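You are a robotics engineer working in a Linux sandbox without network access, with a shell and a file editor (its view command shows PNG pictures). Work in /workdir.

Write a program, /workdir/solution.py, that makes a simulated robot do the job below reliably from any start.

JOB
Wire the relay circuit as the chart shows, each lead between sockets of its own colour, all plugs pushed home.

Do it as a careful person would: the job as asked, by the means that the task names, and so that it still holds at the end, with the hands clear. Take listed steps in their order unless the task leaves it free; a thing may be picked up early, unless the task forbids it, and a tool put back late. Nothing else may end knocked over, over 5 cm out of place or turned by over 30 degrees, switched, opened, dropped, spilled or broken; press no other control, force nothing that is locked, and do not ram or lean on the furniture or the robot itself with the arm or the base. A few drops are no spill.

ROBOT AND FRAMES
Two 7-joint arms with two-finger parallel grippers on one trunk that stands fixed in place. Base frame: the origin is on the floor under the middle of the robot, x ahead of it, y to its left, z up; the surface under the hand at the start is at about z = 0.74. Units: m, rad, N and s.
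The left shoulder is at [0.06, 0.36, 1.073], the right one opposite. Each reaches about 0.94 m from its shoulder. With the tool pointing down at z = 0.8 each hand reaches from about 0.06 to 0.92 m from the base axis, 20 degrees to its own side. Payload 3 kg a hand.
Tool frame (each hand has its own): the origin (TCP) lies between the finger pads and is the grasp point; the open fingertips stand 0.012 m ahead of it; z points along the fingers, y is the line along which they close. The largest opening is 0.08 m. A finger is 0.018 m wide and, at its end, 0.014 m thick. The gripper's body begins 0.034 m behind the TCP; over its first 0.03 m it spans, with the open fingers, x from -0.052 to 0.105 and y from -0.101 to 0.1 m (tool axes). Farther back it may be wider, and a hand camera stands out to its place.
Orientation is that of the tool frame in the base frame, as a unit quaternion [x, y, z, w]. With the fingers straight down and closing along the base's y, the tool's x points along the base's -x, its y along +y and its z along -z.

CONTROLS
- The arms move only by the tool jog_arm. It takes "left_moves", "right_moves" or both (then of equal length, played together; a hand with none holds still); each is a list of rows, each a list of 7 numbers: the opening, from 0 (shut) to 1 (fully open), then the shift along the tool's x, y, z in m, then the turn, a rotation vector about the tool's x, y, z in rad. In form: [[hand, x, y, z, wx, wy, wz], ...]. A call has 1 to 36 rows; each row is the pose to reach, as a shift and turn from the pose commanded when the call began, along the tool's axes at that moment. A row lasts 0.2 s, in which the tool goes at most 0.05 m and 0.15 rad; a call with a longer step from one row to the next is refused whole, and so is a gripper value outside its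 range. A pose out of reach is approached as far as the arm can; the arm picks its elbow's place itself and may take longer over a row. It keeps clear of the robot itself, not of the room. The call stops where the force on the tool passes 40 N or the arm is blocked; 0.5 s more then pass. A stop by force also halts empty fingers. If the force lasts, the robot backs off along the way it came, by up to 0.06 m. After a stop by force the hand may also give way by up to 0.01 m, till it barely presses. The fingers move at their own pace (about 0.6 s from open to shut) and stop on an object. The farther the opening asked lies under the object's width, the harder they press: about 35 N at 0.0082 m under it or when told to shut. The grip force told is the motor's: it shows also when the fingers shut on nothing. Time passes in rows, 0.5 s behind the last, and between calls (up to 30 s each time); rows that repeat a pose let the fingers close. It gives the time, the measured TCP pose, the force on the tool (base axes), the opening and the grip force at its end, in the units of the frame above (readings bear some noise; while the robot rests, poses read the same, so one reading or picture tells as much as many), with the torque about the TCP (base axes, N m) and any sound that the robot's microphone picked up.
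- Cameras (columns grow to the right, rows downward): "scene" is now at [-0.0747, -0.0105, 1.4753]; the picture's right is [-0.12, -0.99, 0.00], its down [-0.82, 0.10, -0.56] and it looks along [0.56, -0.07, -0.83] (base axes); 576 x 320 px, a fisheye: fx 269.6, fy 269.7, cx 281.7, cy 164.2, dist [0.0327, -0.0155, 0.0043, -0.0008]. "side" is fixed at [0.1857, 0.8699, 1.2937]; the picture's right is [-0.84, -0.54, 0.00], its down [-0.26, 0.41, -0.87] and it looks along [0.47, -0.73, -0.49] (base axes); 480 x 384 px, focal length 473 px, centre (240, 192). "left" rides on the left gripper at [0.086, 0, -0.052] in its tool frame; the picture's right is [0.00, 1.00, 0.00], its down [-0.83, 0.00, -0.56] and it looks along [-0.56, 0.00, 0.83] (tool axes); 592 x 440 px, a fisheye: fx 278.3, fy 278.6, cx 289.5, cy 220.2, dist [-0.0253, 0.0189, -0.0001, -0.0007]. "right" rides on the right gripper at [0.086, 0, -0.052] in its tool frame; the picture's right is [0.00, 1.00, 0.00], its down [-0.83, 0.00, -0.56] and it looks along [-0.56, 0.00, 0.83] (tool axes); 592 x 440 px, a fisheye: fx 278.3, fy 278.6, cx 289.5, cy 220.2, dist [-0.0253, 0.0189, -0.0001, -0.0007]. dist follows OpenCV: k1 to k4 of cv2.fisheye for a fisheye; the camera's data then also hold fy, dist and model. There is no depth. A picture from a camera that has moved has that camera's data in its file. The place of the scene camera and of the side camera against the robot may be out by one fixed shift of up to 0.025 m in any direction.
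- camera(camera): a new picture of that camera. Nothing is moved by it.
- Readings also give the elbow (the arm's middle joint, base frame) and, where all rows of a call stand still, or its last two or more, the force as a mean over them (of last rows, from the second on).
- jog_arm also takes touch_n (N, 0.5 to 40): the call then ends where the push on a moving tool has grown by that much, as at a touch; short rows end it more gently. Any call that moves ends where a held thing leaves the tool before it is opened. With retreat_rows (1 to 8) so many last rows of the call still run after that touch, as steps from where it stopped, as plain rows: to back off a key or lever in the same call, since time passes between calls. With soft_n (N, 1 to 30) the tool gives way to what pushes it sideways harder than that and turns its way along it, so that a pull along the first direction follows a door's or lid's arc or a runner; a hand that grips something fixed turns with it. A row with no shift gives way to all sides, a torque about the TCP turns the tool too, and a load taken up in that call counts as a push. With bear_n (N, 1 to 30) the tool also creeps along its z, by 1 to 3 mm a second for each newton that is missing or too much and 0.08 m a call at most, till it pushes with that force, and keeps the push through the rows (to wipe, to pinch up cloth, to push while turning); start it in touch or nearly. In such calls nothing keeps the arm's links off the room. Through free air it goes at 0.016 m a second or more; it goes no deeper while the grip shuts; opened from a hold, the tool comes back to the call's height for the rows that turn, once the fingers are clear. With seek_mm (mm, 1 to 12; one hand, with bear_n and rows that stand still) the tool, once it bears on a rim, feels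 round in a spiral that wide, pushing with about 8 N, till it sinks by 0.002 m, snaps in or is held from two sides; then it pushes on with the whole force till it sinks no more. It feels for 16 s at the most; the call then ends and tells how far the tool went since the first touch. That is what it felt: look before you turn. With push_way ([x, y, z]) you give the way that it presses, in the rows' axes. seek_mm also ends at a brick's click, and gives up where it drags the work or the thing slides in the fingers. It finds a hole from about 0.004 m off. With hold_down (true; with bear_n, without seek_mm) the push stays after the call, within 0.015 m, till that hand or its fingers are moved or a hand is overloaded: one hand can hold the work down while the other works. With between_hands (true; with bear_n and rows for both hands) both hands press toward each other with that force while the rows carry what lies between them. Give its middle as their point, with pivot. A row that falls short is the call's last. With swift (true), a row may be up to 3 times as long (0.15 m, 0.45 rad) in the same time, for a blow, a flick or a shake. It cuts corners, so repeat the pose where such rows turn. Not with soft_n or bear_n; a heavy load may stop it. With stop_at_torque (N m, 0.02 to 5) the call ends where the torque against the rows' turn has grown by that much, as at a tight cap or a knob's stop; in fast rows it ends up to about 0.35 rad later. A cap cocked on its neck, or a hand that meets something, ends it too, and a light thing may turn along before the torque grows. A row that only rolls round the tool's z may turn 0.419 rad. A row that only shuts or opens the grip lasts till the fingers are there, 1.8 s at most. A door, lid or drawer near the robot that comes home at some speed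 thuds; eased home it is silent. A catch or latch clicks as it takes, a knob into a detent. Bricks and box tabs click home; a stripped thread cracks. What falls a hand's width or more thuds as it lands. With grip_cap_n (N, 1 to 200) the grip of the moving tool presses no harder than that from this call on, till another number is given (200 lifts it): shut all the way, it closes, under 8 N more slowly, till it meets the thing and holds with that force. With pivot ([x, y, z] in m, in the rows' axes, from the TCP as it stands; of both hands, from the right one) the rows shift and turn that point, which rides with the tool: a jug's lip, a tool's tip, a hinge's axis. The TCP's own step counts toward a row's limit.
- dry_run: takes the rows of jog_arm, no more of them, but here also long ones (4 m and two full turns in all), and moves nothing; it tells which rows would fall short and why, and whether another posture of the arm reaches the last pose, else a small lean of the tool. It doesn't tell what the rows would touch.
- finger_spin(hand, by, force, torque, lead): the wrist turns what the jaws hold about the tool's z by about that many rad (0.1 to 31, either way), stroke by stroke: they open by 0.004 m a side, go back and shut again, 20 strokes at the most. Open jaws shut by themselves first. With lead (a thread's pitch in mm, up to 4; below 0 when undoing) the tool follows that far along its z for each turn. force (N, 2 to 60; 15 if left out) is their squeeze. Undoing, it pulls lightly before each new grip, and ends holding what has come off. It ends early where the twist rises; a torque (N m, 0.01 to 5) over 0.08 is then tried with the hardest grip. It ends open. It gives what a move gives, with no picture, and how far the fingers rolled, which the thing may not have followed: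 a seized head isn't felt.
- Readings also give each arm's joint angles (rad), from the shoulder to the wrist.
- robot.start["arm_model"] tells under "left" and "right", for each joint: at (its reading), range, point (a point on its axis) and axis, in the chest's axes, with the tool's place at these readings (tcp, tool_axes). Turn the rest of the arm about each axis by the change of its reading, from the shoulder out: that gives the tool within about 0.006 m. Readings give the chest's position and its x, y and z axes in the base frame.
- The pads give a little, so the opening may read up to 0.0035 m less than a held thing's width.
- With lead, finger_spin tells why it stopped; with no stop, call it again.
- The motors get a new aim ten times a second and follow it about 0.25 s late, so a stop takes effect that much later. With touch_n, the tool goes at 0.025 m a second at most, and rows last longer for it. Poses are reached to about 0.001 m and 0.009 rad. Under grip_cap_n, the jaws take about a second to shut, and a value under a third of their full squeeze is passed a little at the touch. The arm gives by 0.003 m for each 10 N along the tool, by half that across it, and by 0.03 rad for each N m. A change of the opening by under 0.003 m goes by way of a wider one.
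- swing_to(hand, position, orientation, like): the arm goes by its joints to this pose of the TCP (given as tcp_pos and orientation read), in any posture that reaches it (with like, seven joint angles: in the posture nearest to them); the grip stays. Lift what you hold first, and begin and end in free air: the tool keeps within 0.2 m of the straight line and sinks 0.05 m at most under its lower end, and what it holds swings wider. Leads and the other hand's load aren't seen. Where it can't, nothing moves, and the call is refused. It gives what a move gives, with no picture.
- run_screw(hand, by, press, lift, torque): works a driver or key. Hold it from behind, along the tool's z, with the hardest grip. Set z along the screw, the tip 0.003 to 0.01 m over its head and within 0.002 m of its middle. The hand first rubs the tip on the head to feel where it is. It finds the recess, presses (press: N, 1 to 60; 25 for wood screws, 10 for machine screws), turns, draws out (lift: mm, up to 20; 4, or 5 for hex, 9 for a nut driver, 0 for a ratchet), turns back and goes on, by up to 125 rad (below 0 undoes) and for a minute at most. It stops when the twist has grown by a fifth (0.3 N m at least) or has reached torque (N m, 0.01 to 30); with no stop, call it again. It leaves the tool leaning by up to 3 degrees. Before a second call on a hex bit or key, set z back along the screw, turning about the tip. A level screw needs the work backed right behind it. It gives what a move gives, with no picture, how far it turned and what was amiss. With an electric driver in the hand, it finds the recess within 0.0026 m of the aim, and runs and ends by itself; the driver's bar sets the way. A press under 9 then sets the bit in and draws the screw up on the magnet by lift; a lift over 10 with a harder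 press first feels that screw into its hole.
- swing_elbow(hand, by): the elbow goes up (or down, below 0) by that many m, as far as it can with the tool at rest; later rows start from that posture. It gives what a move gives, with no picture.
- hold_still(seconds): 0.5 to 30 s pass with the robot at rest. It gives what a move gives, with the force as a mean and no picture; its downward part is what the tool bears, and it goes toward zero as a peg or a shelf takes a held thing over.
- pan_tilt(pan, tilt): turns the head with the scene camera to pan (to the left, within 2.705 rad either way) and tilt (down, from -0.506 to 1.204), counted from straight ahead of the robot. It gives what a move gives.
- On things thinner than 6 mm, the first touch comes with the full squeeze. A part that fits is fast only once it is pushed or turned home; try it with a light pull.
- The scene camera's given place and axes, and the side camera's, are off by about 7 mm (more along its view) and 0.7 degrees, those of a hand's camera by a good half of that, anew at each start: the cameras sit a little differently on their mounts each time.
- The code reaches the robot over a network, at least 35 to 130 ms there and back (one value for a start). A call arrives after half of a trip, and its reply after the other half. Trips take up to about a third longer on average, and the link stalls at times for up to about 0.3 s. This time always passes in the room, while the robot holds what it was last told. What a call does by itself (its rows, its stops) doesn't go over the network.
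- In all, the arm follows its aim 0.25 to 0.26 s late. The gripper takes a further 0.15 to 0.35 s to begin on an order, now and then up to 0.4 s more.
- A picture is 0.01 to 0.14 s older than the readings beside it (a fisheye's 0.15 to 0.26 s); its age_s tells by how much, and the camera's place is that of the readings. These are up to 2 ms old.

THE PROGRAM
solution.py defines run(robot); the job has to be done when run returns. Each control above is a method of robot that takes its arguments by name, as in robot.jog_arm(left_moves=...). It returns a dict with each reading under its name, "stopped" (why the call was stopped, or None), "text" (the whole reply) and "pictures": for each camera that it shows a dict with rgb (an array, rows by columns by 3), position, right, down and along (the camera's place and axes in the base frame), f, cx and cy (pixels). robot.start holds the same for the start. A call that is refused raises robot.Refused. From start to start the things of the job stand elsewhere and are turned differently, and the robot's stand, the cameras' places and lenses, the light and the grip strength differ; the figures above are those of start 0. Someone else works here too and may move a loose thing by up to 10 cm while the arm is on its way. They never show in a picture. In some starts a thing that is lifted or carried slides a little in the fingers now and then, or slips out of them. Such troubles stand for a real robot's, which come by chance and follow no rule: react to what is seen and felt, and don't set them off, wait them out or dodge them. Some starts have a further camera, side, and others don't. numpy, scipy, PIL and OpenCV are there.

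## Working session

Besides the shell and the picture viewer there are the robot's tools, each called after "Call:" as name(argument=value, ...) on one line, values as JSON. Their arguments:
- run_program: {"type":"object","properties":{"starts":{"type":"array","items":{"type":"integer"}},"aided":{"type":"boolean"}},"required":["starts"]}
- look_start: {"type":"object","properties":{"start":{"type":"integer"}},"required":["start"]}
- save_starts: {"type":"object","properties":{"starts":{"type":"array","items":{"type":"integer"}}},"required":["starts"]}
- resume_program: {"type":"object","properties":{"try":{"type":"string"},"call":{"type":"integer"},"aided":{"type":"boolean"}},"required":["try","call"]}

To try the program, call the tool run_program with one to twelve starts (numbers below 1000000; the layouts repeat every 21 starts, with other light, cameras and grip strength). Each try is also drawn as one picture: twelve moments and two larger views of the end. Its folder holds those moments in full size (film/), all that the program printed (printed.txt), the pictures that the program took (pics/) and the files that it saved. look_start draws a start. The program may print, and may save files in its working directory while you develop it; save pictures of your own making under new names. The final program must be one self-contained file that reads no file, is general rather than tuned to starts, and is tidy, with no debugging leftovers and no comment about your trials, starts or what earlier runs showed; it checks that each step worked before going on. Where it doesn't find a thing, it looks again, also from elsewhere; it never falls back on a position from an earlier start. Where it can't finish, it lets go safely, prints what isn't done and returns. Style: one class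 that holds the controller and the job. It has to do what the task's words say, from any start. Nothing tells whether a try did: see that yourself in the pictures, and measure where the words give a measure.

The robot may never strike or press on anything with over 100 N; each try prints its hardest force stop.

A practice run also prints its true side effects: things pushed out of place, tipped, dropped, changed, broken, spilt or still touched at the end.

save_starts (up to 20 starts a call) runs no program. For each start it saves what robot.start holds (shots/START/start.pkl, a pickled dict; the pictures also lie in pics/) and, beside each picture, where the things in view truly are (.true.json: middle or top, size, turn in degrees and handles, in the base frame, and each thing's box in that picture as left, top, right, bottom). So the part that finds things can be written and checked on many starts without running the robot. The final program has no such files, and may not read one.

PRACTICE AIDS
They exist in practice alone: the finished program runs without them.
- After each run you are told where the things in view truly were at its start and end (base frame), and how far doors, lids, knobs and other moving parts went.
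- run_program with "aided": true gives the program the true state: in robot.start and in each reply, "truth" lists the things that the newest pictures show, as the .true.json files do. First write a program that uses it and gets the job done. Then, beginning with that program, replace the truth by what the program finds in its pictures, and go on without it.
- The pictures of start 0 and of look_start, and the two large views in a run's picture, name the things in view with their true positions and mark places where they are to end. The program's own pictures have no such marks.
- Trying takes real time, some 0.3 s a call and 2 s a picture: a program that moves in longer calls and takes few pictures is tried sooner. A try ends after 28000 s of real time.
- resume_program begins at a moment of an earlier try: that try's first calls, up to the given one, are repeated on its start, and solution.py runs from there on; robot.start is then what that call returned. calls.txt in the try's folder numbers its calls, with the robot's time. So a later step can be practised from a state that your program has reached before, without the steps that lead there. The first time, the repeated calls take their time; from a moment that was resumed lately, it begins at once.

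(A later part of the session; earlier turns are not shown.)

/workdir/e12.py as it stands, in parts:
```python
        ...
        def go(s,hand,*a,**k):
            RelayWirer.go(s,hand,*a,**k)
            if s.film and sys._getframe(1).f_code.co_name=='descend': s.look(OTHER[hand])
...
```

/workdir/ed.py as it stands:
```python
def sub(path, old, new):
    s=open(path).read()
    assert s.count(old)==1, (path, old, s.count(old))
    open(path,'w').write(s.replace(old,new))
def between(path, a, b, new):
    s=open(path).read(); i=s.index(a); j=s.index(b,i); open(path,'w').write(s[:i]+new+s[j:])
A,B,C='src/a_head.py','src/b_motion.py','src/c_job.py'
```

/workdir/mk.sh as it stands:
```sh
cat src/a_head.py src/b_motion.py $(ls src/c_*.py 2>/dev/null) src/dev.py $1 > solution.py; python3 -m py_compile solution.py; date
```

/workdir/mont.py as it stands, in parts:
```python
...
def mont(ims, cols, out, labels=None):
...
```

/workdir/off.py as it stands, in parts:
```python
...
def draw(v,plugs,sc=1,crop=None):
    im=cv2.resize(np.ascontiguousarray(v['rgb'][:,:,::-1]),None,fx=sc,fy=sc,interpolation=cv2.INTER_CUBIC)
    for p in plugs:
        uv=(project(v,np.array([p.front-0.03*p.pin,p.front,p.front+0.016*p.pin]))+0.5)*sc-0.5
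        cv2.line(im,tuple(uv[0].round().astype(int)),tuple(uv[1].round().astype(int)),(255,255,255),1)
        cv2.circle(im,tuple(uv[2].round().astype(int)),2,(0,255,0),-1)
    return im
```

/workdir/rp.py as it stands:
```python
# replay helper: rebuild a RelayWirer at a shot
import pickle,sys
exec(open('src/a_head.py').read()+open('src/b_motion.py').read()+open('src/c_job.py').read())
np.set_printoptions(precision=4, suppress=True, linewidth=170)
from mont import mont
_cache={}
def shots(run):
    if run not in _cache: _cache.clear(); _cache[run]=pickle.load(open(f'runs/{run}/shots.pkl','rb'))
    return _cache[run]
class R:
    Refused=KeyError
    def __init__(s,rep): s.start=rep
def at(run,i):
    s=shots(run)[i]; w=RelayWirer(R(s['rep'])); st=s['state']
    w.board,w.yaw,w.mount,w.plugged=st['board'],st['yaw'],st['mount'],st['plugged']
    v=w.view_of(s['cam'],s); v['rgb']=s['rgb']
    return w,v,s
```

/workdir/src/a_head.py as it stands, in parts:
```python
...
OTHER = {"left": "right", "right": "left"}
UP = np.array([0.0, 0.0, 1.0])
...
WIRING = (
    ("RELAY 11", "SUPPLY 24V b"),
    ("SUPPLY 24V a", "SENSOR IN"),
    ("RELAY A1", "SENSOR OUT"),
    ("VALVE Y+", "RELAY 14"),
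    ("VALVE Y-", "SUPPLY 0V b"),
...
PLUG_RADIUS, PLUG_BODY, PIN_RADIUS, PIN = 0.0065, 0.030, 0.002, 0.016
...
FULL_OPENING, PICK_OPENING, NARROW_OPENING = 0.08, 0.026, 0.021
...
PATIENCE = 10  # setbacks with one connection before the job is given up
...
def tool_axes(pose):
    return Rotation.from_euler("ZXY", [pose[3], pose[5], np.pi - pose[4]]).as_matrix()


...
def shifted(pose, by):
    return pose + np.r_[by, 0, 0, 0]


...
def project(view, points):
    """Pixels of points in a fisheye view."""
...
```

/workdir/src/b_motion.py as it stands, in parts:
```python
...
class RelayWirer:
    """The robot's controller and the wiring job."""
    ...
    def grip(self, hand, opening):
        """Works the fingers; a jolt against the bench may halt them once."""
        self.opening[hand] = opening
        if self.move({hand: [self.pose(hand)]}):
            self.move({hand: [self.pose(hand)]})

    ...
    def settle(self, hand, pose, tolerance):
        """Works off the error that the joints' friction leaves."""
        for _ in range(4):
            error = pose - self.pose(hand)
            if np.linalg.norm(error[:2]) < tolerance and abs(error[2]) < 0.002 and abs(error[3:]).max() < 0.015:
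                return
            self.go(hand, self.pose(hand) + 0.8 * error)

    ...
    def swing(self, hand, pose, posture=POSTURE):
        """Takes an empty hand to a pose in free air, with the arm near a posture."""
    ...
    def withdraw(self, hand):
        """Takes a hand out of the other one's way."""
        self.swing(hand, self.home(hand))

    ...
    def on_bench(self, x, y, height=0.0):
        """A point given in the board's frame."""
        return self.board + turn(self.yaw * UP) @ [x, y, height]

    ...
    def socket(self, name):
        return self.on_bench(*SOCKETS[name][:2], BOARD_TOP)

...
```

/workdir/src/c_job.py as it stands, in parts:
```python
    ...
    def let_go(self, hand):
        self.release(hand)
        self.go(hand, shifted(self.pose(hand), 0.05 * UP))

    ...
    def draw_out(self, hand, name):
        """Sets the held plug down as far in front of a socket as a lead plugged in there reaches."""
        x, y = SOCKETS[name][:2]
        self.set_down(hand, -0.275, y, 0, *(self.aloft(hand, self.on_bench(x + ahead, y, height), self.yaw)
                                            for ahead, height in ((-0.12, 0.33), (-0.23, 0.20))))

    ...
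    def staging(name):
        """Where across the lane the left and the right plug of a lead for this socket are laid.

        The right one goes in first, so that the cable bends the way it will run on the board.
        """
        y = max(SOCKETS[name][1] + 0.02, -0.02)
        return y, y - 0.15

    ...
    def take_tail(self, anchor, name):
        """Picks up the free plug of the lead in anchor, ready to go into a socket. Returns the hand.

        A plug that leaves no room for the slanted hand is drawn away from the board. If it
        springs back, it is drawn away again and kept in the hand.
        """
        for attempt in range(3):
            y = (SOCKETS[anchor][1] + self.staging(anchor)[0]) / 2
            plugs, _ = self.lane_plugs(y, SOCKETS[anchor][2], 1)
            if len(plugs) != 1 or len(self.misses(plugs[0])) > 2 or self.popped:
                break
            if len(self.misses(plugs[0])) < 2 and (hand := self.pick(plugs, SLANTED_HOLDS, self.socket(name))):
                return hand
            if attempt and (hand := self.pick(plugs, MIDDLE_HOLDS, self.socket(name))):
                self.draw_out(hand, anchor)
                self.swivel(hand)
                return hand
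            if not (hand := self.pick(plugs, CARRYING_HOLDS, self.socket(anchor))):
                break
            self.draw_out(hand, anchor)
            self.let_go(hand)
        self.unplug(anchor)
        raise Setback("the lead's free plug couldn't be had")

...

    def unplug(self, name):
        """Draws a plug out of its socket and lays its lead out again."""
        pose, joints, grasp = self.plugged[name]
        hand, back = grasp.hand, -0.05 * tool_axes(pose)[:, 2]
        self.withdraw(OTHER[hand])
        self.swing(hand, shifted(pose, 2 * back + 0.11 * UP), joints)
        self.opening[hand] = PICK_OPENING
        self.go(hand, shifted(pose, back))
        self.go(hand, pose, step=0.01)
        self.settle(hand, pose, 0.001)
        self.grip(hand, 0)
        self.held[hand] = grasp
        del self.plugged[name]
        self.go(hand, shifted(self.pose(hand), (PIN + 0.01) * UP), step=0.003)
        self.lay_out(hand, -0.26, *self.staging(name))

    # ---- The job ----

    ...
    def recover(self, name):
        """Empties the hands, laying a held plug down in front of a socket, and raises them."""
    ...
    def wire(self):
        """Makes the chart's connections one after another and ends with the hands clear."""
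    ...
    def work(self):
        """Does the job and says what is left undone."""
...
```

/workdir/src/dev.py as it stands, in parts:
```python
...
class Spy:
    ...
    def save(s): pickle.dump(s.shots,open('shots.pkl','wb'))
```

Call:
run_program(starts=[83,46,77,75,59,45])

```text
start 83: the program ran to its end; ended at 599 s after 351 calls; force stops 0; side effects: red lead a is still touched; picture: runs/023_start83/film.png
truly, at the start (base frame, m): red lead middle [0.644, 0.344, 0.743]; red plug middle [0.533, 0.363, 0.746], turned 70.0 degrees; red plug middle [0.52, 0.328, 0.746], turned 70.0 degrees; yellow lead middle [0.724, 0.297, 0.743]; yellow plug middle [0.603, 0.323, 0.746], turned 87.0 degrees; yellow plug middle [0.601, 0.285, 0.746], turned 87.0 degrees; blue lead middle [0.607, 0.234, 0.743]; blue plug middle [0.485, 0.203, 0.746], turned 121.0 degrees; blue plug middle [0.504, 0.171, 0.746], turned 121.0 degrees; red lead middle [0.564, -0.231, 0.743]; red plug middle [0.489, -0.13, 0.746], turned 65.0 degrees; red plug middle [0.474, -0.164, 0.746], turned 65.0 degrees; yellow lead middle [0.59, -0.397, 0.743]; yellow plug middle [0.494, -0.318, 0.746], turned 60.0 degrees; yellow plug middle [0.475, -0.351, 0.746], turned 60.0 degrees; blue lead middle [0.795, -0.516, 0.743]
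truly, at the end (base frame, m): red lead middle [0.649, 0.342, 0.743]; red plug middle [0.542, 0.343, 0.747], turned 81.0 degrees; red plug middle [0.521, 0.325, 0.747], turned 73.0 degrees; yellow lead middle [0.724, 0.297, 0.743]; yellow plug middle [0.603, 0.323, 0.747], turned 87.0 degrees; yellow plug middle [0.601, 0.285, 0.746], turned 87.0 degrees; blue lead middle [0.45, 0.378, 0.743]; blue plug middle [0.362, 0.434, 0.747], turned 106.0 degrees; blue plug middle [0.309, 0.33, 0.747], turned 112.0 degrees; red lead middle [0.726, -0.061, 0.83]; red plug middle [0.671, -0.003, 0.846], turned -86.0 degrees; red plug middle [0.671, -0.098, 0.812], turned 80.0 degrees; yellow lead middle [0.59, -0.397, 0.743]; yellow plug middle [0.494, -0.318, 0.746], turned 60.0 degrees; yellow plug middle [0.475, -0.351, 0.746], turned 60.0 degrees; blue lead middle [0.795, -0.516, 0.743]
All six leads are plugged in.
~~~~~~~~^^^^^^^^^^^^^^^^^^
  File "solution.py", line 1364, in reseat
    s.plug_in(hand,name,anchor,[])
    ~~~~~~~~~^^^^^^^^^^^^^^^^^^^^^
  File "solution.py", line 1382, in plug_in
    raise Setback(f"the plug didn't go home in {name}")
<run_path>.Setback: the plug didn't go home in SUPPLY 24V b

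real 897

start 46: the program ran to its end; ended at 548 s after 332 calls; force stops 0; side effects: none; picture: runs/023_start46/film.png
truly, at the start (base frame, m): red lead middle [0.606, 0.331, 0.743]; red plug middle [0.483, 0.35, 0.746], turned 90.0 degrees; red plug middle [0.483, 0.312, 0.746], turned 90.0 degrees; yellow lead middle [0.608, 0.212, 0.743]; yellow plug middle [0.486, 0.235, 0.746], turned 88.0 degrees; yellow plug middle [0.485, 0.197, 0.746], turned 88.0 degrees; blue lead middle [0.56, 0.175, 0.75]; blue plug middle [0.446, 0.13, 0.746], turned 121.0 degrees; blue plug middle [0.465, 0.097, 0.746], turned 121.0 degrees; red lead middle [0.611, -0.251, 0.743]; red plug middle [0.506, -0.185, 0.746], turned 90.0 degrees; red plug middle [0.506, -0.223, 0.746], turned 90.0 degrees; yellow lead middle [0.6, -0.347, 0.743]; yellow plug middle [0.476, -0.337, 0.746], turned 94.0 degrees; yellow plug middle [0.479, -0.374, 0.746], turned 94.0 degrees; blue lead middle [0.797, -0.374, 0.743]
truly, at the end (base frame, m): red lead middle [0.606, 0.331, 0.743]; red plug middle [0.483, 0.35, 0.747], turned 90.0 degrees; red plug middle [0.483, 0.312, 0.746], turned 90.0 degrees; yellow lead middle [0.608, 0.212, 0.743]; yellow plug middle [0.486, 0.235, 0.746], turned 88.0 degrees; yellow plug middle [0.485, 0.197, 0.747], turned 88.0 degrees; blue lead middle [0.47, 0.402, 0.747]; blue plug middle [0.332, 0.444, 0.747], turned 83.0 degrees; blue plug middle [0.372, 0.325, 0.748], turned 105.0 degrees; red lead middle [0.73, -0.074, 0.846]; red plug middle [0.671, -0.004, 0.812], turned -114.0 degrees; red plug middle [0.671, -0.098, 0.812], turned 78.0 degrees; yellow lead middle [0.6, -0.347, 0.743]; yellow plug middle [0.476, -0.337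, 0.746], turned 94.0 degrees; yellow plug middle [0.479, -0.374, 0.746], turned 94.0 degrees; blue lead middle [0.797, -0.374, 0.743]
All six leads are plugged in.
real 781

start 77: the program ran to its end; ended at 483 s after 299 calls; force stops 0; side effects: red lead a is still touched; picture: runs/023_start77/film.png
truly, at the start (base frame, m): red lead middle [0.761, 0.514, 0.743]; red plug middle [0.646, 0.469, 0.746], turned 120.0 degrees; red plug middle [0.665, 0.436, 0.746], turned 120.0 degrees; yellow lead middle [0.714, 0.265, 0.743]; yellow plug middle [0.59, 0.277, 0.746], turned 93.0 degrees; yellow plug middle [0.592, 0.239, 0.746], turned 93.0 degrees; blue lead middle [0.789, 0.244, 0.75]; blue plug middle [0.686, 0.301, 0.746], turned 58.0 degrees; blue plug middle [0.666, 0.269, 0.747], turned 58.0 degrees; red lead middle [0.662, -0.176, 0.743]; red plug middle [0.57, -0.092, 0.746], turned 81.0 degrees; red plug middle [0.564, -0.129, 0.746], turned 81.0 degrees; yellow lead middle [0.818, -0.316, 0.743]; yellow plug middle [0.697, -0.285, 0.746], turned 85.0 degrees; yellow plug middle [0.694, -0.323, 0.746], turned 85.0 degrees; blue lead middle [0.671, -0.394, 0.743]
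truly, at the end (base frame, m): red lead middle [0.761, 0.514, 0.743]; red plug middle [0.646, 0.469, 0.746], turned 120.0 degrees; red plug middle [0.665, 0.436, 0.747], turned 120.0 degrees; yellow lead middle [0.581, 0.396, 0.743]; yellow plug middle [0.45, 0.425, 0.747], turned 87.0 degrees; yellow plug middle [0.472, 0.337, 0.747], turned 103.0 degrees; blue lead middle [0.782, 0.243, 0.749]; blue plug middle [0.682, 0.301, 0.747], turned 54.0 degrees; blue plug middle [0.66, 0.272, 0.747], turned 57.0 degrees; red lead middle [0.759, 0.008, 0.918]; red plug middle [0.645, 0.045, 0.916], turned -79.0 degrees; red plug middle [0.771, -0.048, 0.812], turned 74.0 degrees; yellow lead middle [0.818, -0.316, 0.743]; yellow plug middle [0.697, -0.285, 0.746], turned 85.0 degrees; yellow plug middle [0.694, -0.323, 0.746], turned 85.0 degrees; blue lead middle [0.671, -0.394, 0.743]
All six leads are plugged in.
self.seated_pose(name, *self.measure_grip(hand, name, attempt))
                                     ~~~~~~~~~~~~~~~~~^^^^^^^^^^^^^^^^^^^^^
  File "solution.py", line 1083, in measure_grip
    raise Setback("the plug sits badly in the fingers")
<run_path>.Setback: the plug sits badly in the fingers

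real 684

start 75: the program ran to its end; ended at 479 s after 303 calls; force stops 0; side effects: none; picture: runs/023_start75/film.png
truly, at the start (base frame, m): red lead middle [0.639, 0.512, 0.743]; red plug middle [0.512, 0.503, 0.746], turned 100.0 degrees; red plug middle [0.527, 0.475, 0.746], turned 98.0 degrees; yellow lead middle [0.593, 0.433, 0.743]; yellow plug middle [0.475, 0.399, 0.746], turned 115.0 degrees; yellow plug middle [0.489, 0.364, 0.746], turned 118.0 degrees; blue lead middle [0.686, 0.419, 0.743]; blue plug middle [0.576, 0.362, 0.746], turned 126.0 degrees; blue plug middle [0.598, 0.331, 0.746], turned 126.0 degrees; red lead middle [0.56, -0.121, 0.743]; red plug middle [0.488, -0.06, 0.746], turned 125.0 degrees; red plug middle [0.51, -0.091, 0.746], turned 125.0 degrees; yellow lead middle [0.624, -0.218, 0.743]; yellow plug middle [0.501, -0.224, 0.746], turned 102.0 degrees; yellow plug middle [0.508, -0.262, 0.746], turned 102.0 degrees; blue lead middle [0.728, -0.282, 0.743]
truly, at the end (base frame, m): red lead middle [0.639, 0.512, 0.743]; red plug middle [0.512, 0.503, 0.746], turned 100.0 degrees; red plug middle [0.527, 0.475, 0.746], turned 98.0 degrees; yellow lead middle [0.593, 0.433, 0.743]; yellow plug middle [0.475, 0.399, 0.746], turned 115.0 degrees; yellow plug middle [0.489, 0.364, 0.746], turned 118.0 degrees; blue lead middle [0.686, 0.419, 0.743]; blue plug middle [0.576, 0.362, 0.746], turned 126.0 degrees; blue plug middle [0.598, 0.331, 0.746], turned 126.0 degrees; red lead middle [0.63, 0.093, 0.829]; red plug middle [0.671, 0.096, 0.812], turned -115.0 degrees; red plug middle [0.671, 0.002, 0.812], turned 70.0 degrees; yellow lead middle [0.624, -0.218, 0.743]; yellow plug middle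 [0.501, -0.224, 0.746], turned 102.0 degrees; yellow plug middle [0.508, -0.262, 0.746], turned 102.0 degrees; blue lead middle [0.728, -0.282, 0.743]
All six leads are plugged in.
real 727

start 59: the program ran to its end; ended at 541 s after 317 calls; force stops 0; side effects: red lead a is still touched; picture: runs/023_start59/film.png
truly, at the start (base frame, m): red lead middle [0.796, 0.414, 0.743]; red plug middle [0.678, 0.375, 0.746], turned 117.0 degrees; red plug middle [0.696, 0.341, 0.746], turned 117.0 degrees; yellow lead middle [0.649, 0.281, 0.743]; yellow plug middle [0.525, 0.294, 0.746], turned 93.0 degrees; yellow plug middle [0.527, 0.256, 0.746], turned 93.0 degrees; blue lead middle [0.78, 0.177, 0.743]; blue plug middle [0.657, 0.191, 0.746], turned 91.0 degrees; blue plug middle [0.657, 0.153, 0.746], turned 91.0 degrees; red lead middle [0.637, -0.296, 0.743]; red plug middle [0.512, -0.31, 0.746], turned 123.0 degrees; red plug middle [0.532, -0.342, 0.746], turned 123.0 degrees; yellow lead middle [0.754, -0.328, 0.743]; yellow plug middle [0.643, -0.387, 0.746], turned 129.0 degrees; yellow plug middle [0.667, -0.417, 0.746], turned 129.0 degrees; blue lead middle [0.609, -0.439, 0.743]
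truly, at the end (base frame, m): red lead middle [0.796, 0.414, 0.743]; red plug middle [0.678, 0.375, 0.746], turned 117.0 degrees; red plug middle [0.696, 0.341, 0.746], turned 117.0 degrees; yellow lead middle [0.649, 0.281, 0.743]; yellow plug middle [0.525, 0.294, 0.746], turned 93.0 degrees; yellow plug middle [0.527, 0.256, 0.746], turned 93.0 degrees; blue lead middle [0.78, 0.177, 0.743]; blue plug middle [0.657, 0.191, 0.746], turned 91.0 degrees; blue plug middle [0.657, 0.153, 0.746], turned 91.0 degrees; red lead middle [0.727, -0.119, 0.834]; red plug middle [0.671, -0.053, 0.846], turned -66.0 degrees; red plug middle [0.671, -0.148, 0.812], turned 79.0 degrees; yellow lead middle [0.754, -0.328, 0.743]; yellow plug middle [0.667, -0.417, 0.746], turned 129.0 degrees; blue lead middle [0.609, -0.439, 0.743]; blue plug middle [0.486, -0.411, 0.746], turned 99.0 degrees
All six leads are plugged in.
~~~~~~~~^^^^^^^^^^^^^^^^^^
  File "solution.py", line 1364, in reseat
    s.plug_in(hand,name,anchor,[])
    ~~~~~~~~~^^^^^^^^^^^^^^^^^^^^^
  File "solution.py", line 1382, in plug_in
    raise Setback(f"the plug didn't go home in {name}")
<run_path>.Setback: the plug didn't go home in SUPPLY 24V b

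real 817

start 45: the program ran to its end; ended at 587 s after 356 calls; force stops 0; side effects: red lead a is still touched; picture: runs/023_start45/film.png
truly, at the start (base frame, m): red lead middle [0.688, 0.408, 0.743]; red plug middle [0.575, 0.458, 0.746], turned 75.0 degrees; red plug middle [0.565, 0.421, 0.746], turned 75.0 degrees; yellow lead middle [0.641, 0.26, 0.743]; yellow plug middle [0.532, 0.311, 0.746], turned 73.0 degrees; yellow plug middle [0.516, 0.277, 0.746], turned 74.0 degrees; blue lead middle [0.607, 0.203, 0.746]; blue plug middle [0.547, 0.181, 0.746], turned 55.0 degrees; blue plug middle [0.525, 0.15, 0.746], turned 55.0 degrees; red lead middle [0.607, -0.159, 0.743]; red plug middle [0.541, -0.09, 0.746], turned 117.0 degrees; red plug middle [0.558, -0.124, 0.746], turned 117.0 degrees; yellow lead middle [0.752, -0.244, 0.743]; yellow plug middle [0.628, -0.249, 0.746], turned 101.0 degrees; yellow plug middle [0.636, -0.286, 0.746], turned 101.0 degrees; blue lead middle [0.795, -0.427, 0.743]
truly, at the end (base frame, m): red lead middle [0.688, 0.408, 0.743]; red plug middle [0.575, 0.458, 0.746], turned 75.0 degrees; red plug middle [0.565, 0.421, 0.746], turned 75.0 degrees; yellow lead middle [0.641, 0.26, 0.743]; yellow plug middle [0.531, 0.311, 0.747], turned 73.0 degrees; yellow plug middle [0.516, 0.277, 0.747], turned 74.0 degrees; blue lead middle [0.475, 0.483, 0.744]; blue plug middle [0.44, 0.613, 0.747], turned -53.0 degrees; blue plug middle [0.423, 0.344, 0.747], turned 91.0 degrees; red lead middle [0.672, 0.04, 0.83]; red plug middle [0.721, 0.046, 0.846], turned -64.0 degrees; red plug middle [0.721, -0.047, 0.812], turned 73.0 degrees; yellow lead middle [0.752, -0.244, 0.743]; yellow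 plug middle [0.628, -0.249, 0.746], turned 101.0 degrees; yellow plug middle [0.636, -0.286, 0.746], turned 101.0 degrees; blue lead middle [0.795, -0.427, 0.743]
All six leads are plugged in.
~~~~~~~~^^^^^^^^^^^^^^^^^^
  File "solution.py", line 1364, in reseat
    s.plug_in(hand,name,anchor,[])
    ~~~~~~~~~^^^^^^^^^^^^^^^^^^^^^
  File "solution.py", line 1382, in plug_in
    raise Setback(f"the plug didn't go home in {name}")
<run_path>.Setback: the plug didn't go home in SUPPLY 24V b

real 891
```

```bash
cd /workdir && for s in 83 46 77 75 59 45; do echo "$s: $(grep -h '^VAR\|^DEPTH' runs/023_start$s/log.txt | sed 's/DEPTH \[[^]]* \([^ ]*\) *\]/\1/; s/VAR far/f/' | tr '\n' ' ')"; done
cat > var.py <<'E'
from rp import *
ims=[];lab=[]
for run in sys.argv[1:]:
    S=shots(run); n=0
    for i,s in enumerate(S):
        if s['tag'].startswith('var') or (s['tag'].endswith('inspect') and n==0):
            w,v,s=at(run,i); u=project(v,w.on_bench(0.01,-0.03,0.08)).round().astype(int)
            im=np.ascontiguousarray(v['rgb'][u[1]-85:u[1]+85,u[0]-125:u[0]+125,::-1])
            ims.append(cv2.rotate(im,cv2.ROTATE_180)); lab.append(run[-2:]+' '+s['tag'][-7:]); n+=1
    while len(ims)%7: ims.append(ims[0]*0); lab.append('')
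mont(ims,7,'v/a.png',lab)
E
python3 var.py 023_start{83,46,77,75,59,45}
```

```text
83: -0.0005 snap f 0.12 0.0003 snap VAR 0 f 0.12 -0.0001 snap VAR 1 f 0.12  snap VAR 2 f 0.09 -0.0007 snap VAR 5 f 0.12 0.0001 snap VAR 3 f 0.12 0.0068 None f 0.12 0.0051 None f 0.12 0.0038 None f 0.12 0.0039 None 
46: -0.0004 snap f 0.12 0.0007 snap VAR 0 f 0.12 -0.0002 snap VAR 1 f 0.12 0.0005 snap VAR 2 f 0.06 0.0004 snap VAR 5 f 0.12 0.0009 snap VAR 3 f 0.12 0.0009 snap VAR 4 f 0.12 0.0011 snap 
77: -0.0007 snap f 0.12 0.0002 snap VAR 0 f 0.12  snap VAR 1 f 0.12 0.0001 snap VAR 2 VAR none 0.0002 snap VAR 5 f 0.12 -0.0002 snap VAR 3 
75: 0.0012 snap f 0.12 -0.001 snap VAR 0 f 0.12 -0.0009 snap VAR 1 f 0.12 -0.0008 snap VAR 2 f 0.12 -0.0012 snap VAR 5 f 0.12 -0.0011 snap VAR 3 f 0.12 -0.0007 snap VAR 4 f 0.12 -0.0002 snap 
59: 0.0002 snap f 0.12 -0.0002 snap VAR 0 f 0.12 -0.0008 snap VAR 1 f 0.12 0.0002 snap VAR 2 f 0.12 -0.0003 snap VAR 5 f 0.12 0.0019 snap VAR 3 f 0.12 0.0071 None f 0.12 0.0062 None f 0.12 0.0065 None f 0.12 0.0046 None 
45: 0.0004 snap f 0.12 0.0003 snap VAR 0 f 0.12  snap VAR 1 f 0.06 -0.0006 snap VAR 2 f 0.12 -0.0005 snap VAR 5 f 0.12 0.0004 snap VAR 3 f 0.12 0.0089 None f 0.12 0.0047 None f 0.12 0.0048 None VAR none 0.0049 None 
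```

View /workdir/v/a.png

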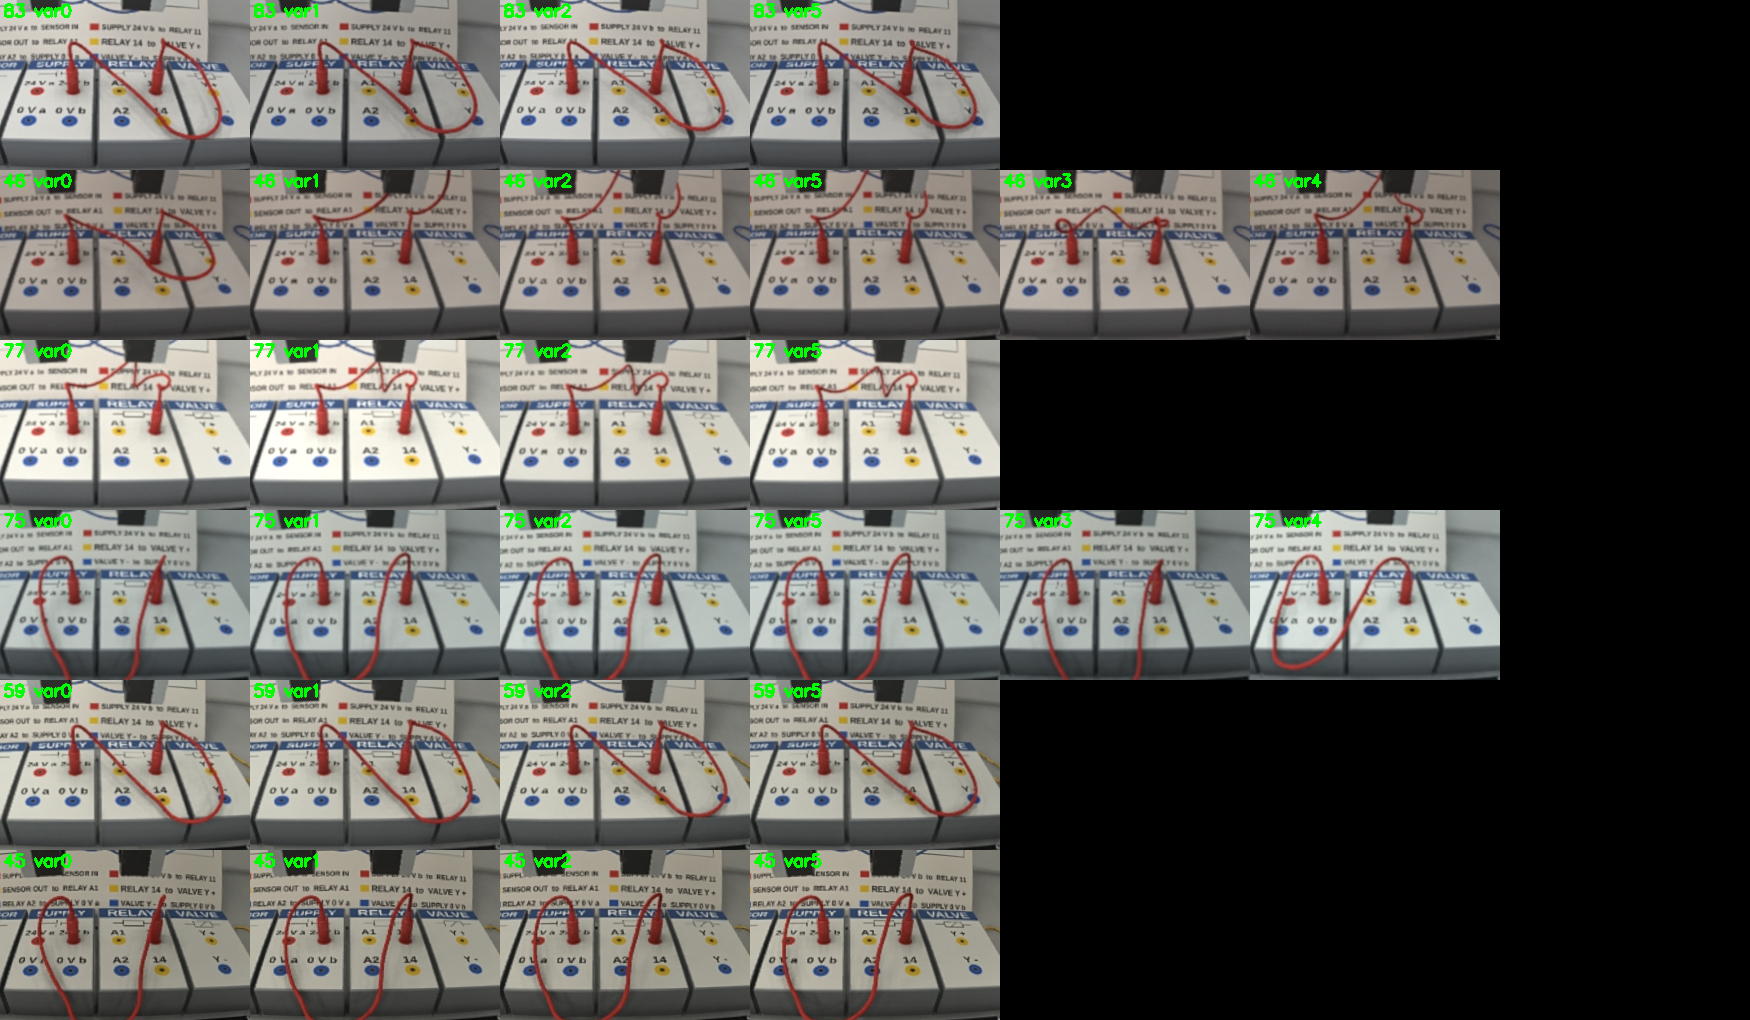

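```bash
cd /workdir && python3 - <<'E'
from ed import *
between(C,'    def unplug(','    # ---- The job','''    def draw(self, name):
        """Draws a plug out of its socket. Returns the hand that holds it."""
        pose, joints, grasp = self.plugged[name]
        hand, back = grasp.hand, -0.05 * tool_axes(pose)[:, 2]
        self.withdraw(OTHER[hand])
        self.swing(hand, shifted(pose, 2 * back + 0.11 * UP), joints)
        self.opening[hand] = PICK_OPENING
        self.go(hand, shifted(pose, back))
        self.go(hand, pose, step=0.01)
        self.settle(hand, pose, 0.001)
        self.grip(hand, 0)
        self.held[hand] = grasp
        del self.plugged[name]
        self.go(hand, shifted(self.pose(hand), (PIN + 0.01) * UP), step=0.003)
        self.go(hand, shifted(self.pose(hand), 0.06 * UP))
        return hand

    def unplug(self, anchor, other):
        """Takes a lead off the board and lays it out the other way up, so that its slack falls the other way."""
        if other in self.plugged:
            hand = self.draw(other)
            self.draw_out(hand, anchor)
            self.let_go(hand)
            self.popped = False
        self.lay_out(self.draw(anchor), -0.26, *self.staging(anchor)[::-1])

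''')
sub(C,'''        self.unplug(anchor)
        raise''','''        self.unplug(anchor, name)
        raise''')
E
cat > e13.py <<'E'
def run(robot):
    import builtins
    log=open('log.txt','w'); real=builtins.print
    def both(*a,**k):
        real(*a,**k,file=log); log.flush()
        if a and not str(a[0]).startswith(('   ','FIT','DEPTH','CONN','DRAPE','BEND','VAR','All')): real(*[str(x)[:700] for x in a])
    globals()['print']=both
    class W(RelayWirer):
        def push_home(s,hand,seated):
            r=RelayWirer.push_home(s,hand,seated); print('DEPTH',(s.pose(hand)-seated)[:3],s.readings.get('heard')); return r
        def lay_out(s,hand,*a):
            print('BEND',s.held[hand].plug.bend); return RelayWirer.lay_out(s,hand,*a)
    robot=Spy(robot); w=W(robot); robot.w=w
    globals().update(WIRING=WIRING[:1],PATIENCE=5)
    try:
        w.work(); robot.shots[-1]['tag']='var0'
        for v in (1,2):
            print('VAR',v)
            try: w.unplug(*WIRING[0])
            except w.troubles as t: print('undo',t); w.recover(WIRING[0][0])
            w.wire(); robot.shots[-1]['tag']='var%d'%v
    except Exception:
        print(traceback.format_exc()[-300:])
    print('real %.0f'%(time.time()-robot.t0))
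    robot.save()
E
sh mk.sh e13.py
```

```text
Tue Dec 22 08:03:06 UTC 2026
```

Call:
run_program(starts=[83,46,75,59,45,61,63,65])

```text
start 83: the program ran to its end; ended at 717 s after 439 calls; force stops 0; side effects: none; picture: runs/024_start83/film.png
truly, at the start (base frame, m): red lead middle [0.644, 0.344, 0.743]; red plug middle [0.533, 0.363, 0.746], turned 70.0 degrees; red plug middle [0.52, 0.328, 0.746], turned 70.0 degrees; yellow lead middle [0.724, 0.297, 0.743]; yellow plug middle [0.603, 0.323, 0.746], turned 87.0 degrees; yellow plug middle [0.601, 0.285, 0.746], turned 87.0 degrees; blue lead middle [0.607, 0.234, 0.743]; blue plug middle [0.485, 0.203, 0.746], turned 121.0 degrees; blue plug middle [0.504, 0.171, 0.746], turned 121.0 degrees; red lead middle [0.564, -0.231, 0.743]; red plug middle [0.489, -0.13, 0.746], turned 65.0 degrees; red plug middle [0.474, -0.164, 0.746], turned 65.0 degrees; yellow lead middle [0.59, -0.397, 0.743]; yellow plug middle [0.494, -0.318, 0.746], turned 60.0 degrees; yellow plug middle [0.475, -0.351, 0.746], turned 60.0 degrees; blue lead middle [0.795, -0.516, 0.743]
truly, at the end (base frame, m): red lead middle [0.644, 0.344, 0.743]; red plug middle [0.533, 0.363, 0.747], turned 70.0 degrees; red plug middle [0.52, 0.328, 0.746], turned 70.0 degrees; yellow lead middle [0.724, 0.297, 0.743]; yellow plug middle [0.603, 0.323, 0.746], turned 87.0 degrees; yellow plug middle [0.601, 0.285, 0.747], turned 87.0 degrees; blue lead middle [0.489, 0.399, 0.746]; blue plug middle [0.364, 0.429, 0.747], turned 104.0 degrees; blue plug middle [0.391, 0.299, 0.747], turned 136.0 degrees; red lead middle [0.722, -0.036, 0.83]; red plug middle [0.671, -0.004, 0.812], turned 78.0 degrees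; red plug middle [0.671, -0.098, 0.812], turned -71.0 degrees; yellow lead middle [0.59, -0.397, 0.743]; yellow plug middle [0.494, -0.318, 0.746], turned 60.0 degrees; yellow plug middle [0.475, -0.351, 0.746], turned 60.0 degrees; blue lead middle [0.795, -0.516, 0.743]
RELAY 11 to SUPPLY 24V b: a plug slipped out of the right hand
RELAY 11 to SUPPLY 24V b: the lead doesn't lie alone in front of the board
RELAY 11 to SUPPLY 24V b: the lead doesn't lie alone in front of the board
real 1435

start 46: the program ran to its end; ended at 623 s after 358 calls; force stops 0; side effects: none; picture: runs/024_start46/film.png
truly, at the start (base frame, m): red lead middle [0.606, 0.331, 0.743]; red plug middle [0.483, 0.35, 0.746], turned 90.0 degrees; red plug middle [0.483, 0.312, 0.746], turned 90.0 degrees; yellow lead middle [0.608, 0.212, 0.743]; yellow plug middle [0.486, 0.235, 0.746], turned 88.0 degrees; yellow plug middle [0.485, 0.197, 0.746], turned 88.0 degrees; blue lead middle [0.56, 0.175, 0.75]; blue plug middle [0.446, 0.13, 0.746], turned 121.0 degrees; blue plug middle [0.465, 0.097, 0.746], turned 121.0 degrees; red lead middle [0.611, -0.251, 0.743]; red plug middle [0.506, -0.185, 0.746], turned 90.0 degrees; red plug middle [0.506, -0.223, 0.746], turned 90.0 degrees; yellow lead middle [0.6, -0.347, 0.743]; yellow plug middle [0.476, -0.337, 0.746], turned 94.0 degrees; yellow plug middle [0.479, -0.374, 0.746], turned 94.0 degrees; blue lead middle [0.797, -0.374, 0.743]
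truly, at the end (base frame, m): red lead middle [0.607, 0.332, 0.743]; red plug middle [0.486, 0.35, 0.747], turned 93.0 degrees; red plug middle [0.483, 0.312, 0.747], turned 90.0 degrees; yellow lead middle [0.608, 0.212, 0.743]; yellow plug middle [0.486, 0.235, 0.746], turned 88.0 degrees; yellow plug middle [0.485, 0.197, 0.747], turned 88.0 degrees; blue lead middle [0.484, 0.38, 0.745]; blue plug middle [0.354, 0.419, 0.747], turned 83.0 degrees; blue plug middle [0.372, 0.326, 0.746], turned 103.0 degrees; red lead middle [0.724, -0.046, 0.818]; red plug middle [0.671, -0.004, 0.812], turned 21.0 degrees; red plug middle [0.671, -0.098, 0.812], turned -34.0 degrees; yellow lead middle [0.6, -0.347, 0.743]; yellow plug middle [0.476, -0.337, 0.746], turned 94.0 degrees; yellow plug middle [0.479, -0.374, 0.746], turned 94.0 degrees; blue lead middle [0.797, -0.374, 0.743]
real 1186

start 75: the program ran to its end; ended at 897 s after 524 calls; force stops 0; side effects: none; picture: runs/024_start75/film.png
truly, at the start (base frame, m): red lead middle [0.639, 0.512, 0.743]; red plug middle [0.512, 0.503, 0.746], turned 100.0 degrees; red plug middle [0.527, 0.475, 0.746], turned 98.0 degrees; yellow lead middle [0.593, 0.433, 0.743]; yellow plug middle [0.475, 0.399, 0.746], turned 115.0 degrees; yellow plug middle [0.489, 0.364, 0.746], turned 118.0 degrees; blue lead middle [0.686, 0.419, 0.743]; blue plug middle [0.576, 0.362, 0.746], turned 126.0 degrees; blue plug middle [0.598, 0.331, 0.746], turned 126.0 degrees; red lead middle [0.56, -0.121, 0.743]; red plug middle [0.488, -0.06, 0.746], turned 125.0 degrees; red plug middle [0.51, -0.091, 0.746], turned 125.0 degrees; yellow lead middle [0.624, -0.218, 0.743]; yellow plug middle [0.501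, -0.224, 0.746], turned 102.0 degrees; yellow plug middle [0.508, -0.262, 0.746], turned 102.0 degrees; blue lead middle [0.728, -0.282, 0.743]
truly, at the end (base frame, m): red lead middle [0.639, 0.512, 0.743]; red plug middle [0.512, 0.503, 0.746], turned 100.0 degrees; red plug middle [0.527, 0.475, 0.746], turned 98.0 degrees; yellow lead middle [0.593, 0.433, 0.743]; yellow plug middle [0.475, 0.399, 0.746], turned 115.0 degrees; yellow plug middle [0.489, 0.364, 0.746], turned 118.0 degrees; blue lead middle [0.686, 0.419, 0.743]; blue plug middle [0.576, 0.362, 0.746], turned 126.0 degrees; blue plug middle [0.598, 0.331, 0.746], turned 126.0 degrees; red lead middle [0.572, 0.05, 0.805]; red plug middle [0.671, 0.002, 0.812], turned -2.0 degrees; red plug middle [0.437, 0.039, 0.747], turned 32.0 degrees; yellow lead middle [0.624, -0.218, 0.743]; yellow plug middle [0.501, -0.224, 0.746], turned 102.0 degrees; yellow plug middle [0.508, -0.262, 0.746], turned 102.0 degrees; blue lead middle [0.728, -0.282, 0.743]
RELAY 11 to SUPPLY 24V b: the plug sits badly in the fingers
RELAY 11 to SUPPLY 24V b: the plug sits badly in the fingers
RELAY 11 to SUPPLY 24V b: the plug sits badly in the fingers
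RELAY 11 to SUPPLY 24V b: the plug sits badly in the fingers
RELAY 11 to SUPPLY 24V b: the plug sits badly in the fingers
real 1954

start 59: the program ran to its end; ended at 590 s after 337 calls; force stops 0; side effects: none; picture: runs/024_start59/film.png
truly, at the start (base frame, m): red lead middle [0.796, 0.414, 0.743]; red plug middle [0.678, 0.375, 0.746], turned 117.0 degrees; red plug middle [0.696, 0.341, 0.746], turned 117.0 degrees; yellow lead middle [0.649, 0.281, 0.743]; yellow plug middle [0.525, 0.294, 0.746], turned 93.0 degrees; yellow plug middle [0.527, 0.256, 0.746], turned 93.0 degrees; blue lead middle [0.78, 0.177, 0.743]; blue plug middle [0.657, 0.191, 0.746], turned 91.0 degrees; blue plug middle [0.657, 0.153, 0.746], turned 91.0 degrees; red lead middle [0.637, -0.296, 0.743]; red plug middle [0.512, -0.31, 0.746], turned 123.0 degrees; red plug middle [0.532, -0.342, 0.746], turned 123.0 degrees; yellow lead middle [0.754, -0.328, 0.743]; yellow plug middle [0.643, -0.387, 0.746], turned 129.0 degrees; yellow plug middle [0.667, -0.417, 0.746], turned 129.0 degrees; blue lead middle [0.609, -0.439, 0.743]
truly, at the end (base frame, m): red lead middle [0.796, 0.414, 0.743]; red plug middle [0.678, 0.375, 0.746], turned 117.0 degrees; red plug middle [0.696, 0.341, 0.746], turned 117.0 degrees; yellow lead middle [0.649, 0.281, 0.743]; yellow plug middle [0.525, 0.294, 0.746], turned 93.0 degrees; yellow plug middle [0.527, 0.256, 0.746], turned 93.0 degrees; blue lead middle [0.78, 0.177, 0.743]; blue plug middle [0.657, 0.191, 0.746], turned 91.0 degrees; blue plug middle [0.657, 0.153, 0.746], turned 91.0 degrees; red lead middle [0.729, -0.095, 0.823]; red plug middle [0.671, -0.054, 0.812], turned 7.0 degrees;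 red plug middle [0.671, -0.148, 0.812], turned 2.0 degrees; yellow lead middle [0.754, -0.328, 0.743]; yellow plug middle [0.643, -0.387, 0.746], turned 129.0 degrees; yellow plug middle [0.667, -0.417, 0.746], turned 129.0 degrees; blue lead middle [0.609, -0.439, 0.743]
real 1109

start 45: the program ran to its end; ended at 707 s after 413 calls; force stops 0; side effects: none; picture: runs/024_start45/film.png
truly, at the start (base frame, m): red lead middle [0.688, 0.408, 0.743]; red plug middle [0.575, 0.458, 0.746], turned 75.0 degrees; red plug middle [0.565, 0.421, 0.746], turned 75.0 degrees; yellow lead middle [0.641, 0.26, 0.743]; yellow plug middle [0.532, 0.311, 0.746], turned 73.0 degrees; yellow plug middle [0.516, 0.277, 0.746], turned 74.0 degrees; blue lead middle [0.607, 0.203, 0.746]; blue plug middle [0.547, 0.181, 0.746], turned 55.0 degrees; blue plug middle [0.525, 0.15, 0.746], turned 55.0 degrees; red lead middle [0.607, -0.159, 0.743]; red plug middle [0.541, -0.09, 0.746], turned 117.0 degrees; red plug middle [0.558, -0.124, 0.746], turned 117.0 degrees; yellow lead middle [0.752, -0.244, 0.743]; yellow plug middle [0.628, -0.249, 0.746], turned 101.0 degrees; yellow plug middle [0.636, -0.286, 0.746], turned 101.0 degrees; blue lead middle [0.795, -0.427, 0.743]
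truly, at the end (base frame, m): red lead middle [0.707, 0.025, 0.832]; red plug middle [0.721, 0.046, 0.812], turned -103.0 degrees; red plug middle [0.721, -0.048, 0.812], turned -53.0 degrees; yellow lead middle [0.641, 0.26, 0.743]; yellow plug middle [0.531, 0.311, 0.747], turned 73.0 degrees; yellow plug middle [0.516, 0.277, 0.747], turned 74.0 degrees; blue lead middle [0.46, 0.487, 0.744]; blue plug middle [0.407, 0.613, 0.747], turned -42.0 degrees; blue plug middle [0.423, 0.344, 0.746], turned 95.0 degrees; red lead middle [0.449, -0.305, 0.749]; red plug middle [0.567, -0.357, 0.748], turned -73.0 degrees; red plug middle [0.376, -0.323, 0.747], turned -156.0 degrees; yellow lead middle [0.752, -0.244, 0.743]; yellow plug middle [0.628, -0.249, 0.746], turned 101.0 degrees; yellow plug middle [0.636, -0.286, 0.746], turned 101.0 degrees; blue lead middle [0.795, -0.427, 0.743]
RELAY 11 to SUPPLY 24V b: the lead doesn't lie alone in front of the board
real 1550

start 61: the program ran to its end; ended at 694 s after 415 calls; force stops 0; side effects: none; picture: runs/024_start61/film.png
truly, at the start (base frame, m): red lead middle [0.643, 0.339, 0.743]; red plug middle [0.533, 0.3, 0.746], turned 104.0 degrees; red plug middle [0.542, 0.263, 0.746], turned 104.0 degrees; yellow lead middle [0.808, 0.314, 0.743]; yellow plug middle [0.686, 0.335, 0.746], turned 89.0 degrees; yellow plug middle [0.685, 0.297, 0.746], turned 89.0 degrees; blue lead middle [0.775, 0.211, 0.743]; blue plug middle [0.652, 0.231, 0.746], turned 89.0 degrees; blue plug middle [0.652, 0.193, 0.746], turned 89.0 degrees; red lead middle [0.636, -0.13, 0.794]; red plug middle [0.543, -0.159, 0.746], turned 107.0 degrees; red plug middle [0.555, -0.196, 0.746], turned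 107.0 degrees; yellow lead middle [0.816, -0.382, 0.743]; yellow plug middle [0.708, -0.32, 0.747], turned 68.0 degrees; yellow plug middle [0.695, -0.356, 0.746], turned 69.0 degrees; blue lead middle [0.659, -0.323, 0.743]
truly, at the end (base frame, m): red lead middle [0.643, 0.339, 0.743]; red plug middle [0.533, 0.3, 0.746], turned 104.0 degrees; red plug middle [0.542, 0.263, 0.746], turned 104.0 degrees; yellow lead middle [0.808, 0.314, 0.743]; yellow plug middle [0.686, 0.335, 0.746], turned 89.0 degrees; yellow plug middle [0.685, 0.297, 0.746], turned 89.0 degrees; blue lead middle [0.775, 0.211, 0.743]; blue plug middle [0.652, 0.231, 0.746], turned 89.0 degrees; blue plug middle [0.652, 0.193, 0.746], turned 89.0 degrees; red lead middle [0.686, -0.092, 0.835]; red plug middle [0.721, -0.004, 0.812], turned -22.0 degrees; red plug middle [0.721, -0.098, 0.812], turned -113.0 degrees; yellow lead middle [0.816, -0.382, 0.743]; yellow plug middle [0.708, -0.32, 0.747], turned 68.0 degrees; yellow plug middle [0.695, -0.356, 0.746], turned 69.0 degrees; blue lead middle [0.659, -0.323, 0.743]
RELAY 11 to SUPPLY 24V b: a plug slipped out of the right hand
RELAY 11 to SUPPLY 24V b: a plug slipped out of the left hand
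RELAY 11 to SUPPLY 24V b: the plug sits badly in the fingers
real 1316

start 63: the program ran to its end; ended at 727 s after 425 calls; force stops 0; side effects: none; picture: runs/024_start63/film.png
truly, at the start (base frame, m): red lead middle [0.698, 0.469, 0.743]; red plug middle [0.586, 0.516, 0.746], turned 81.0 degrees; red plug middle [0.571, 0.48, 0.746], turned 75.0 degrees; yellow lead middle [0.809, 0.432, 0.744]; yellow plug middle [0.694, 0.459, 0.747], turned 89.0 degrees; yellow plug middle [0.681, 0.427, 0.746], turned 85.0 degrees; blue lead middle [0.709, 0.325, 0.743]; blue plug middle [0.588, 0.353, 0.746], turned 86.0 degrees; blue plug middle [0.585, 0.316, 0.746], turned 86.0 degrees; red lead middle [0.609, -0.23, 0.743]; red plug middle [0.506, -0.162, 0.746], turned 65.0 degrees; red plug middle [0.49, -0.196, 0.746], turned 65.0 degrees; yellow lead middle [0.625, -0.326, 0.743]; yellow plug middle [0.52, -0.261, 0.746], turned 67.0 degrees; yellow plug middle [0.505, -0.296, 0.746], turned 67.0 degrees; blue lead middle [0.837, -0.405, 0.743]
truly, at the end (base frame, m): red lead middle [0.665, 0.038, 0.843]; red plug middle [0.671, 0.002, 0.812], turned 171.0 degrees; red plug middle [0.671, 0.096, 0.812], turned -104.0 degrees; yellow lead middle [0.714, 0.533, 0.743]; yellow plug middle [0.576, 0.512, 0.747], turned 108.0 degrees; yellow plug middle [0.663, 0.41, 0.747], turned 140.0 degrees; blue lead middle [0.709, 0.325, 0.743]; blue plug middle [0.588, 0.353, 0.746], turned 86.0 degrees; blue plug middle [0.585, 0.316, 0.746], turned 86.0 degrees; red lead middle [0.609, -0.23, 0.743]; red plug middle [0.506, -0.162, 0.746], turned 65.0 degrees; red plug middle [0.49, -0.196, 0.746], turned 65.0 degrees; yellow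 lead middle [0.625, -0.326, 0.743]; yellow plug middle [0.52, -0.261, 0.746], turned 67.0 degrees; yellow plug middle [0.505, -0.296, 0.746], turned 67.0 degrees; blue lead middle [0.837, -0.405, 0.743]
RELAY 11 to SUPPLY 24V b: the lead's free plug couldn't be had
real 1398

start 65: the program ran to its end; ended at 894 s after 510 calls; force stops 0; side effects: none; picture: runs/024_start65/film.png
truly, at the start (base frame, m): red lead middle [0.726, 0.545, 0.743]; red plug middle [0.614, 0.49, 0.746], turned 125.0 degrees; red plug middle [0.636, 0.459, 0.746], turned 125.0 degrees; yellow lead middle [0.627, 0.244, 0.743]; yellow plug middle [0.518, 0.261, 0.746], turned 67.0 degrees; yellow plug middle [0.503, 0.226, 0.746], turned 67.0 degrees; blue lead middle [0.557, 0.208, 0.745]; blue plug middle [0.457, 0.151, 0.746], turned 113.0 degrees; blue plug middle [0.472, 0.116, 0.746], turned 113.0 degrees; red lead middle [0.7, -0.244, 0.743]; red plug middle [0.581, -0.208, 0.746], turned 82.0 degrees; red plug middle [0.576, -0.246, 0.746], turned 82.0 degrees; yellow lead middle [0.802, -0.325, 0.743]; yellow plug middle [0.681, -0.313, 0.747], turned -101.0 degrees; yellow plug middle [0.685, -0.344, 0.749], turned -72.0 degrees; blue lead middle [0.684, -0.351, 0.743]
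truly, at the end (base frame, m): red lead middle [0.727, 0.001, 0.834]; red plug middle [0.671, 0.046, 0.812], turned 125.0 degrees; red plug middle [0.671, -0.048, 0.812], turned 124.0 degrees; yellow lead middle [0.448, 0.487, 0.743]; yellow plug middle [0.319, 0.522, 0.747], turned 69.0 degrees; yellow plug middle [0.371, 0.375, 0.746], turned 102.0 degrees; blue lead middle [0.419, 0.469, 0.748]; blue plug middle [0.307, 0.504, 0.747], turned -102.0 degrees; blue plug middle [0.324, 0.397, 0.747], turned -25.0 degrees; red lead middle [0.7, -0.244, 0.743]; red plug middle [0.581, -0.208, 0.746], turned 82.0 degrees; red plug middle [0.576, -0.246, 0.746], turned 82.0 degrees; yellow lead middle [0.802, -0.325, 0.743]; yellow plug middle [0.681, -0.313, 0.747], turned -101.0 degrees; yellow plug middle [0.685, -0.344, 0.749], turned -72.0 degrees; blue lead middle [0.684, -0.351, 0.743]
RELAY 11 to SUPPLY 24V b: the plug sits badly in the fingers
RELAY 11 to SUPPLY 24V b: a plug can't be gripped where it was seen
RELAY 11 to SUPPLY 24V b: a plug can't be gripped where it was seen
real 1940
```

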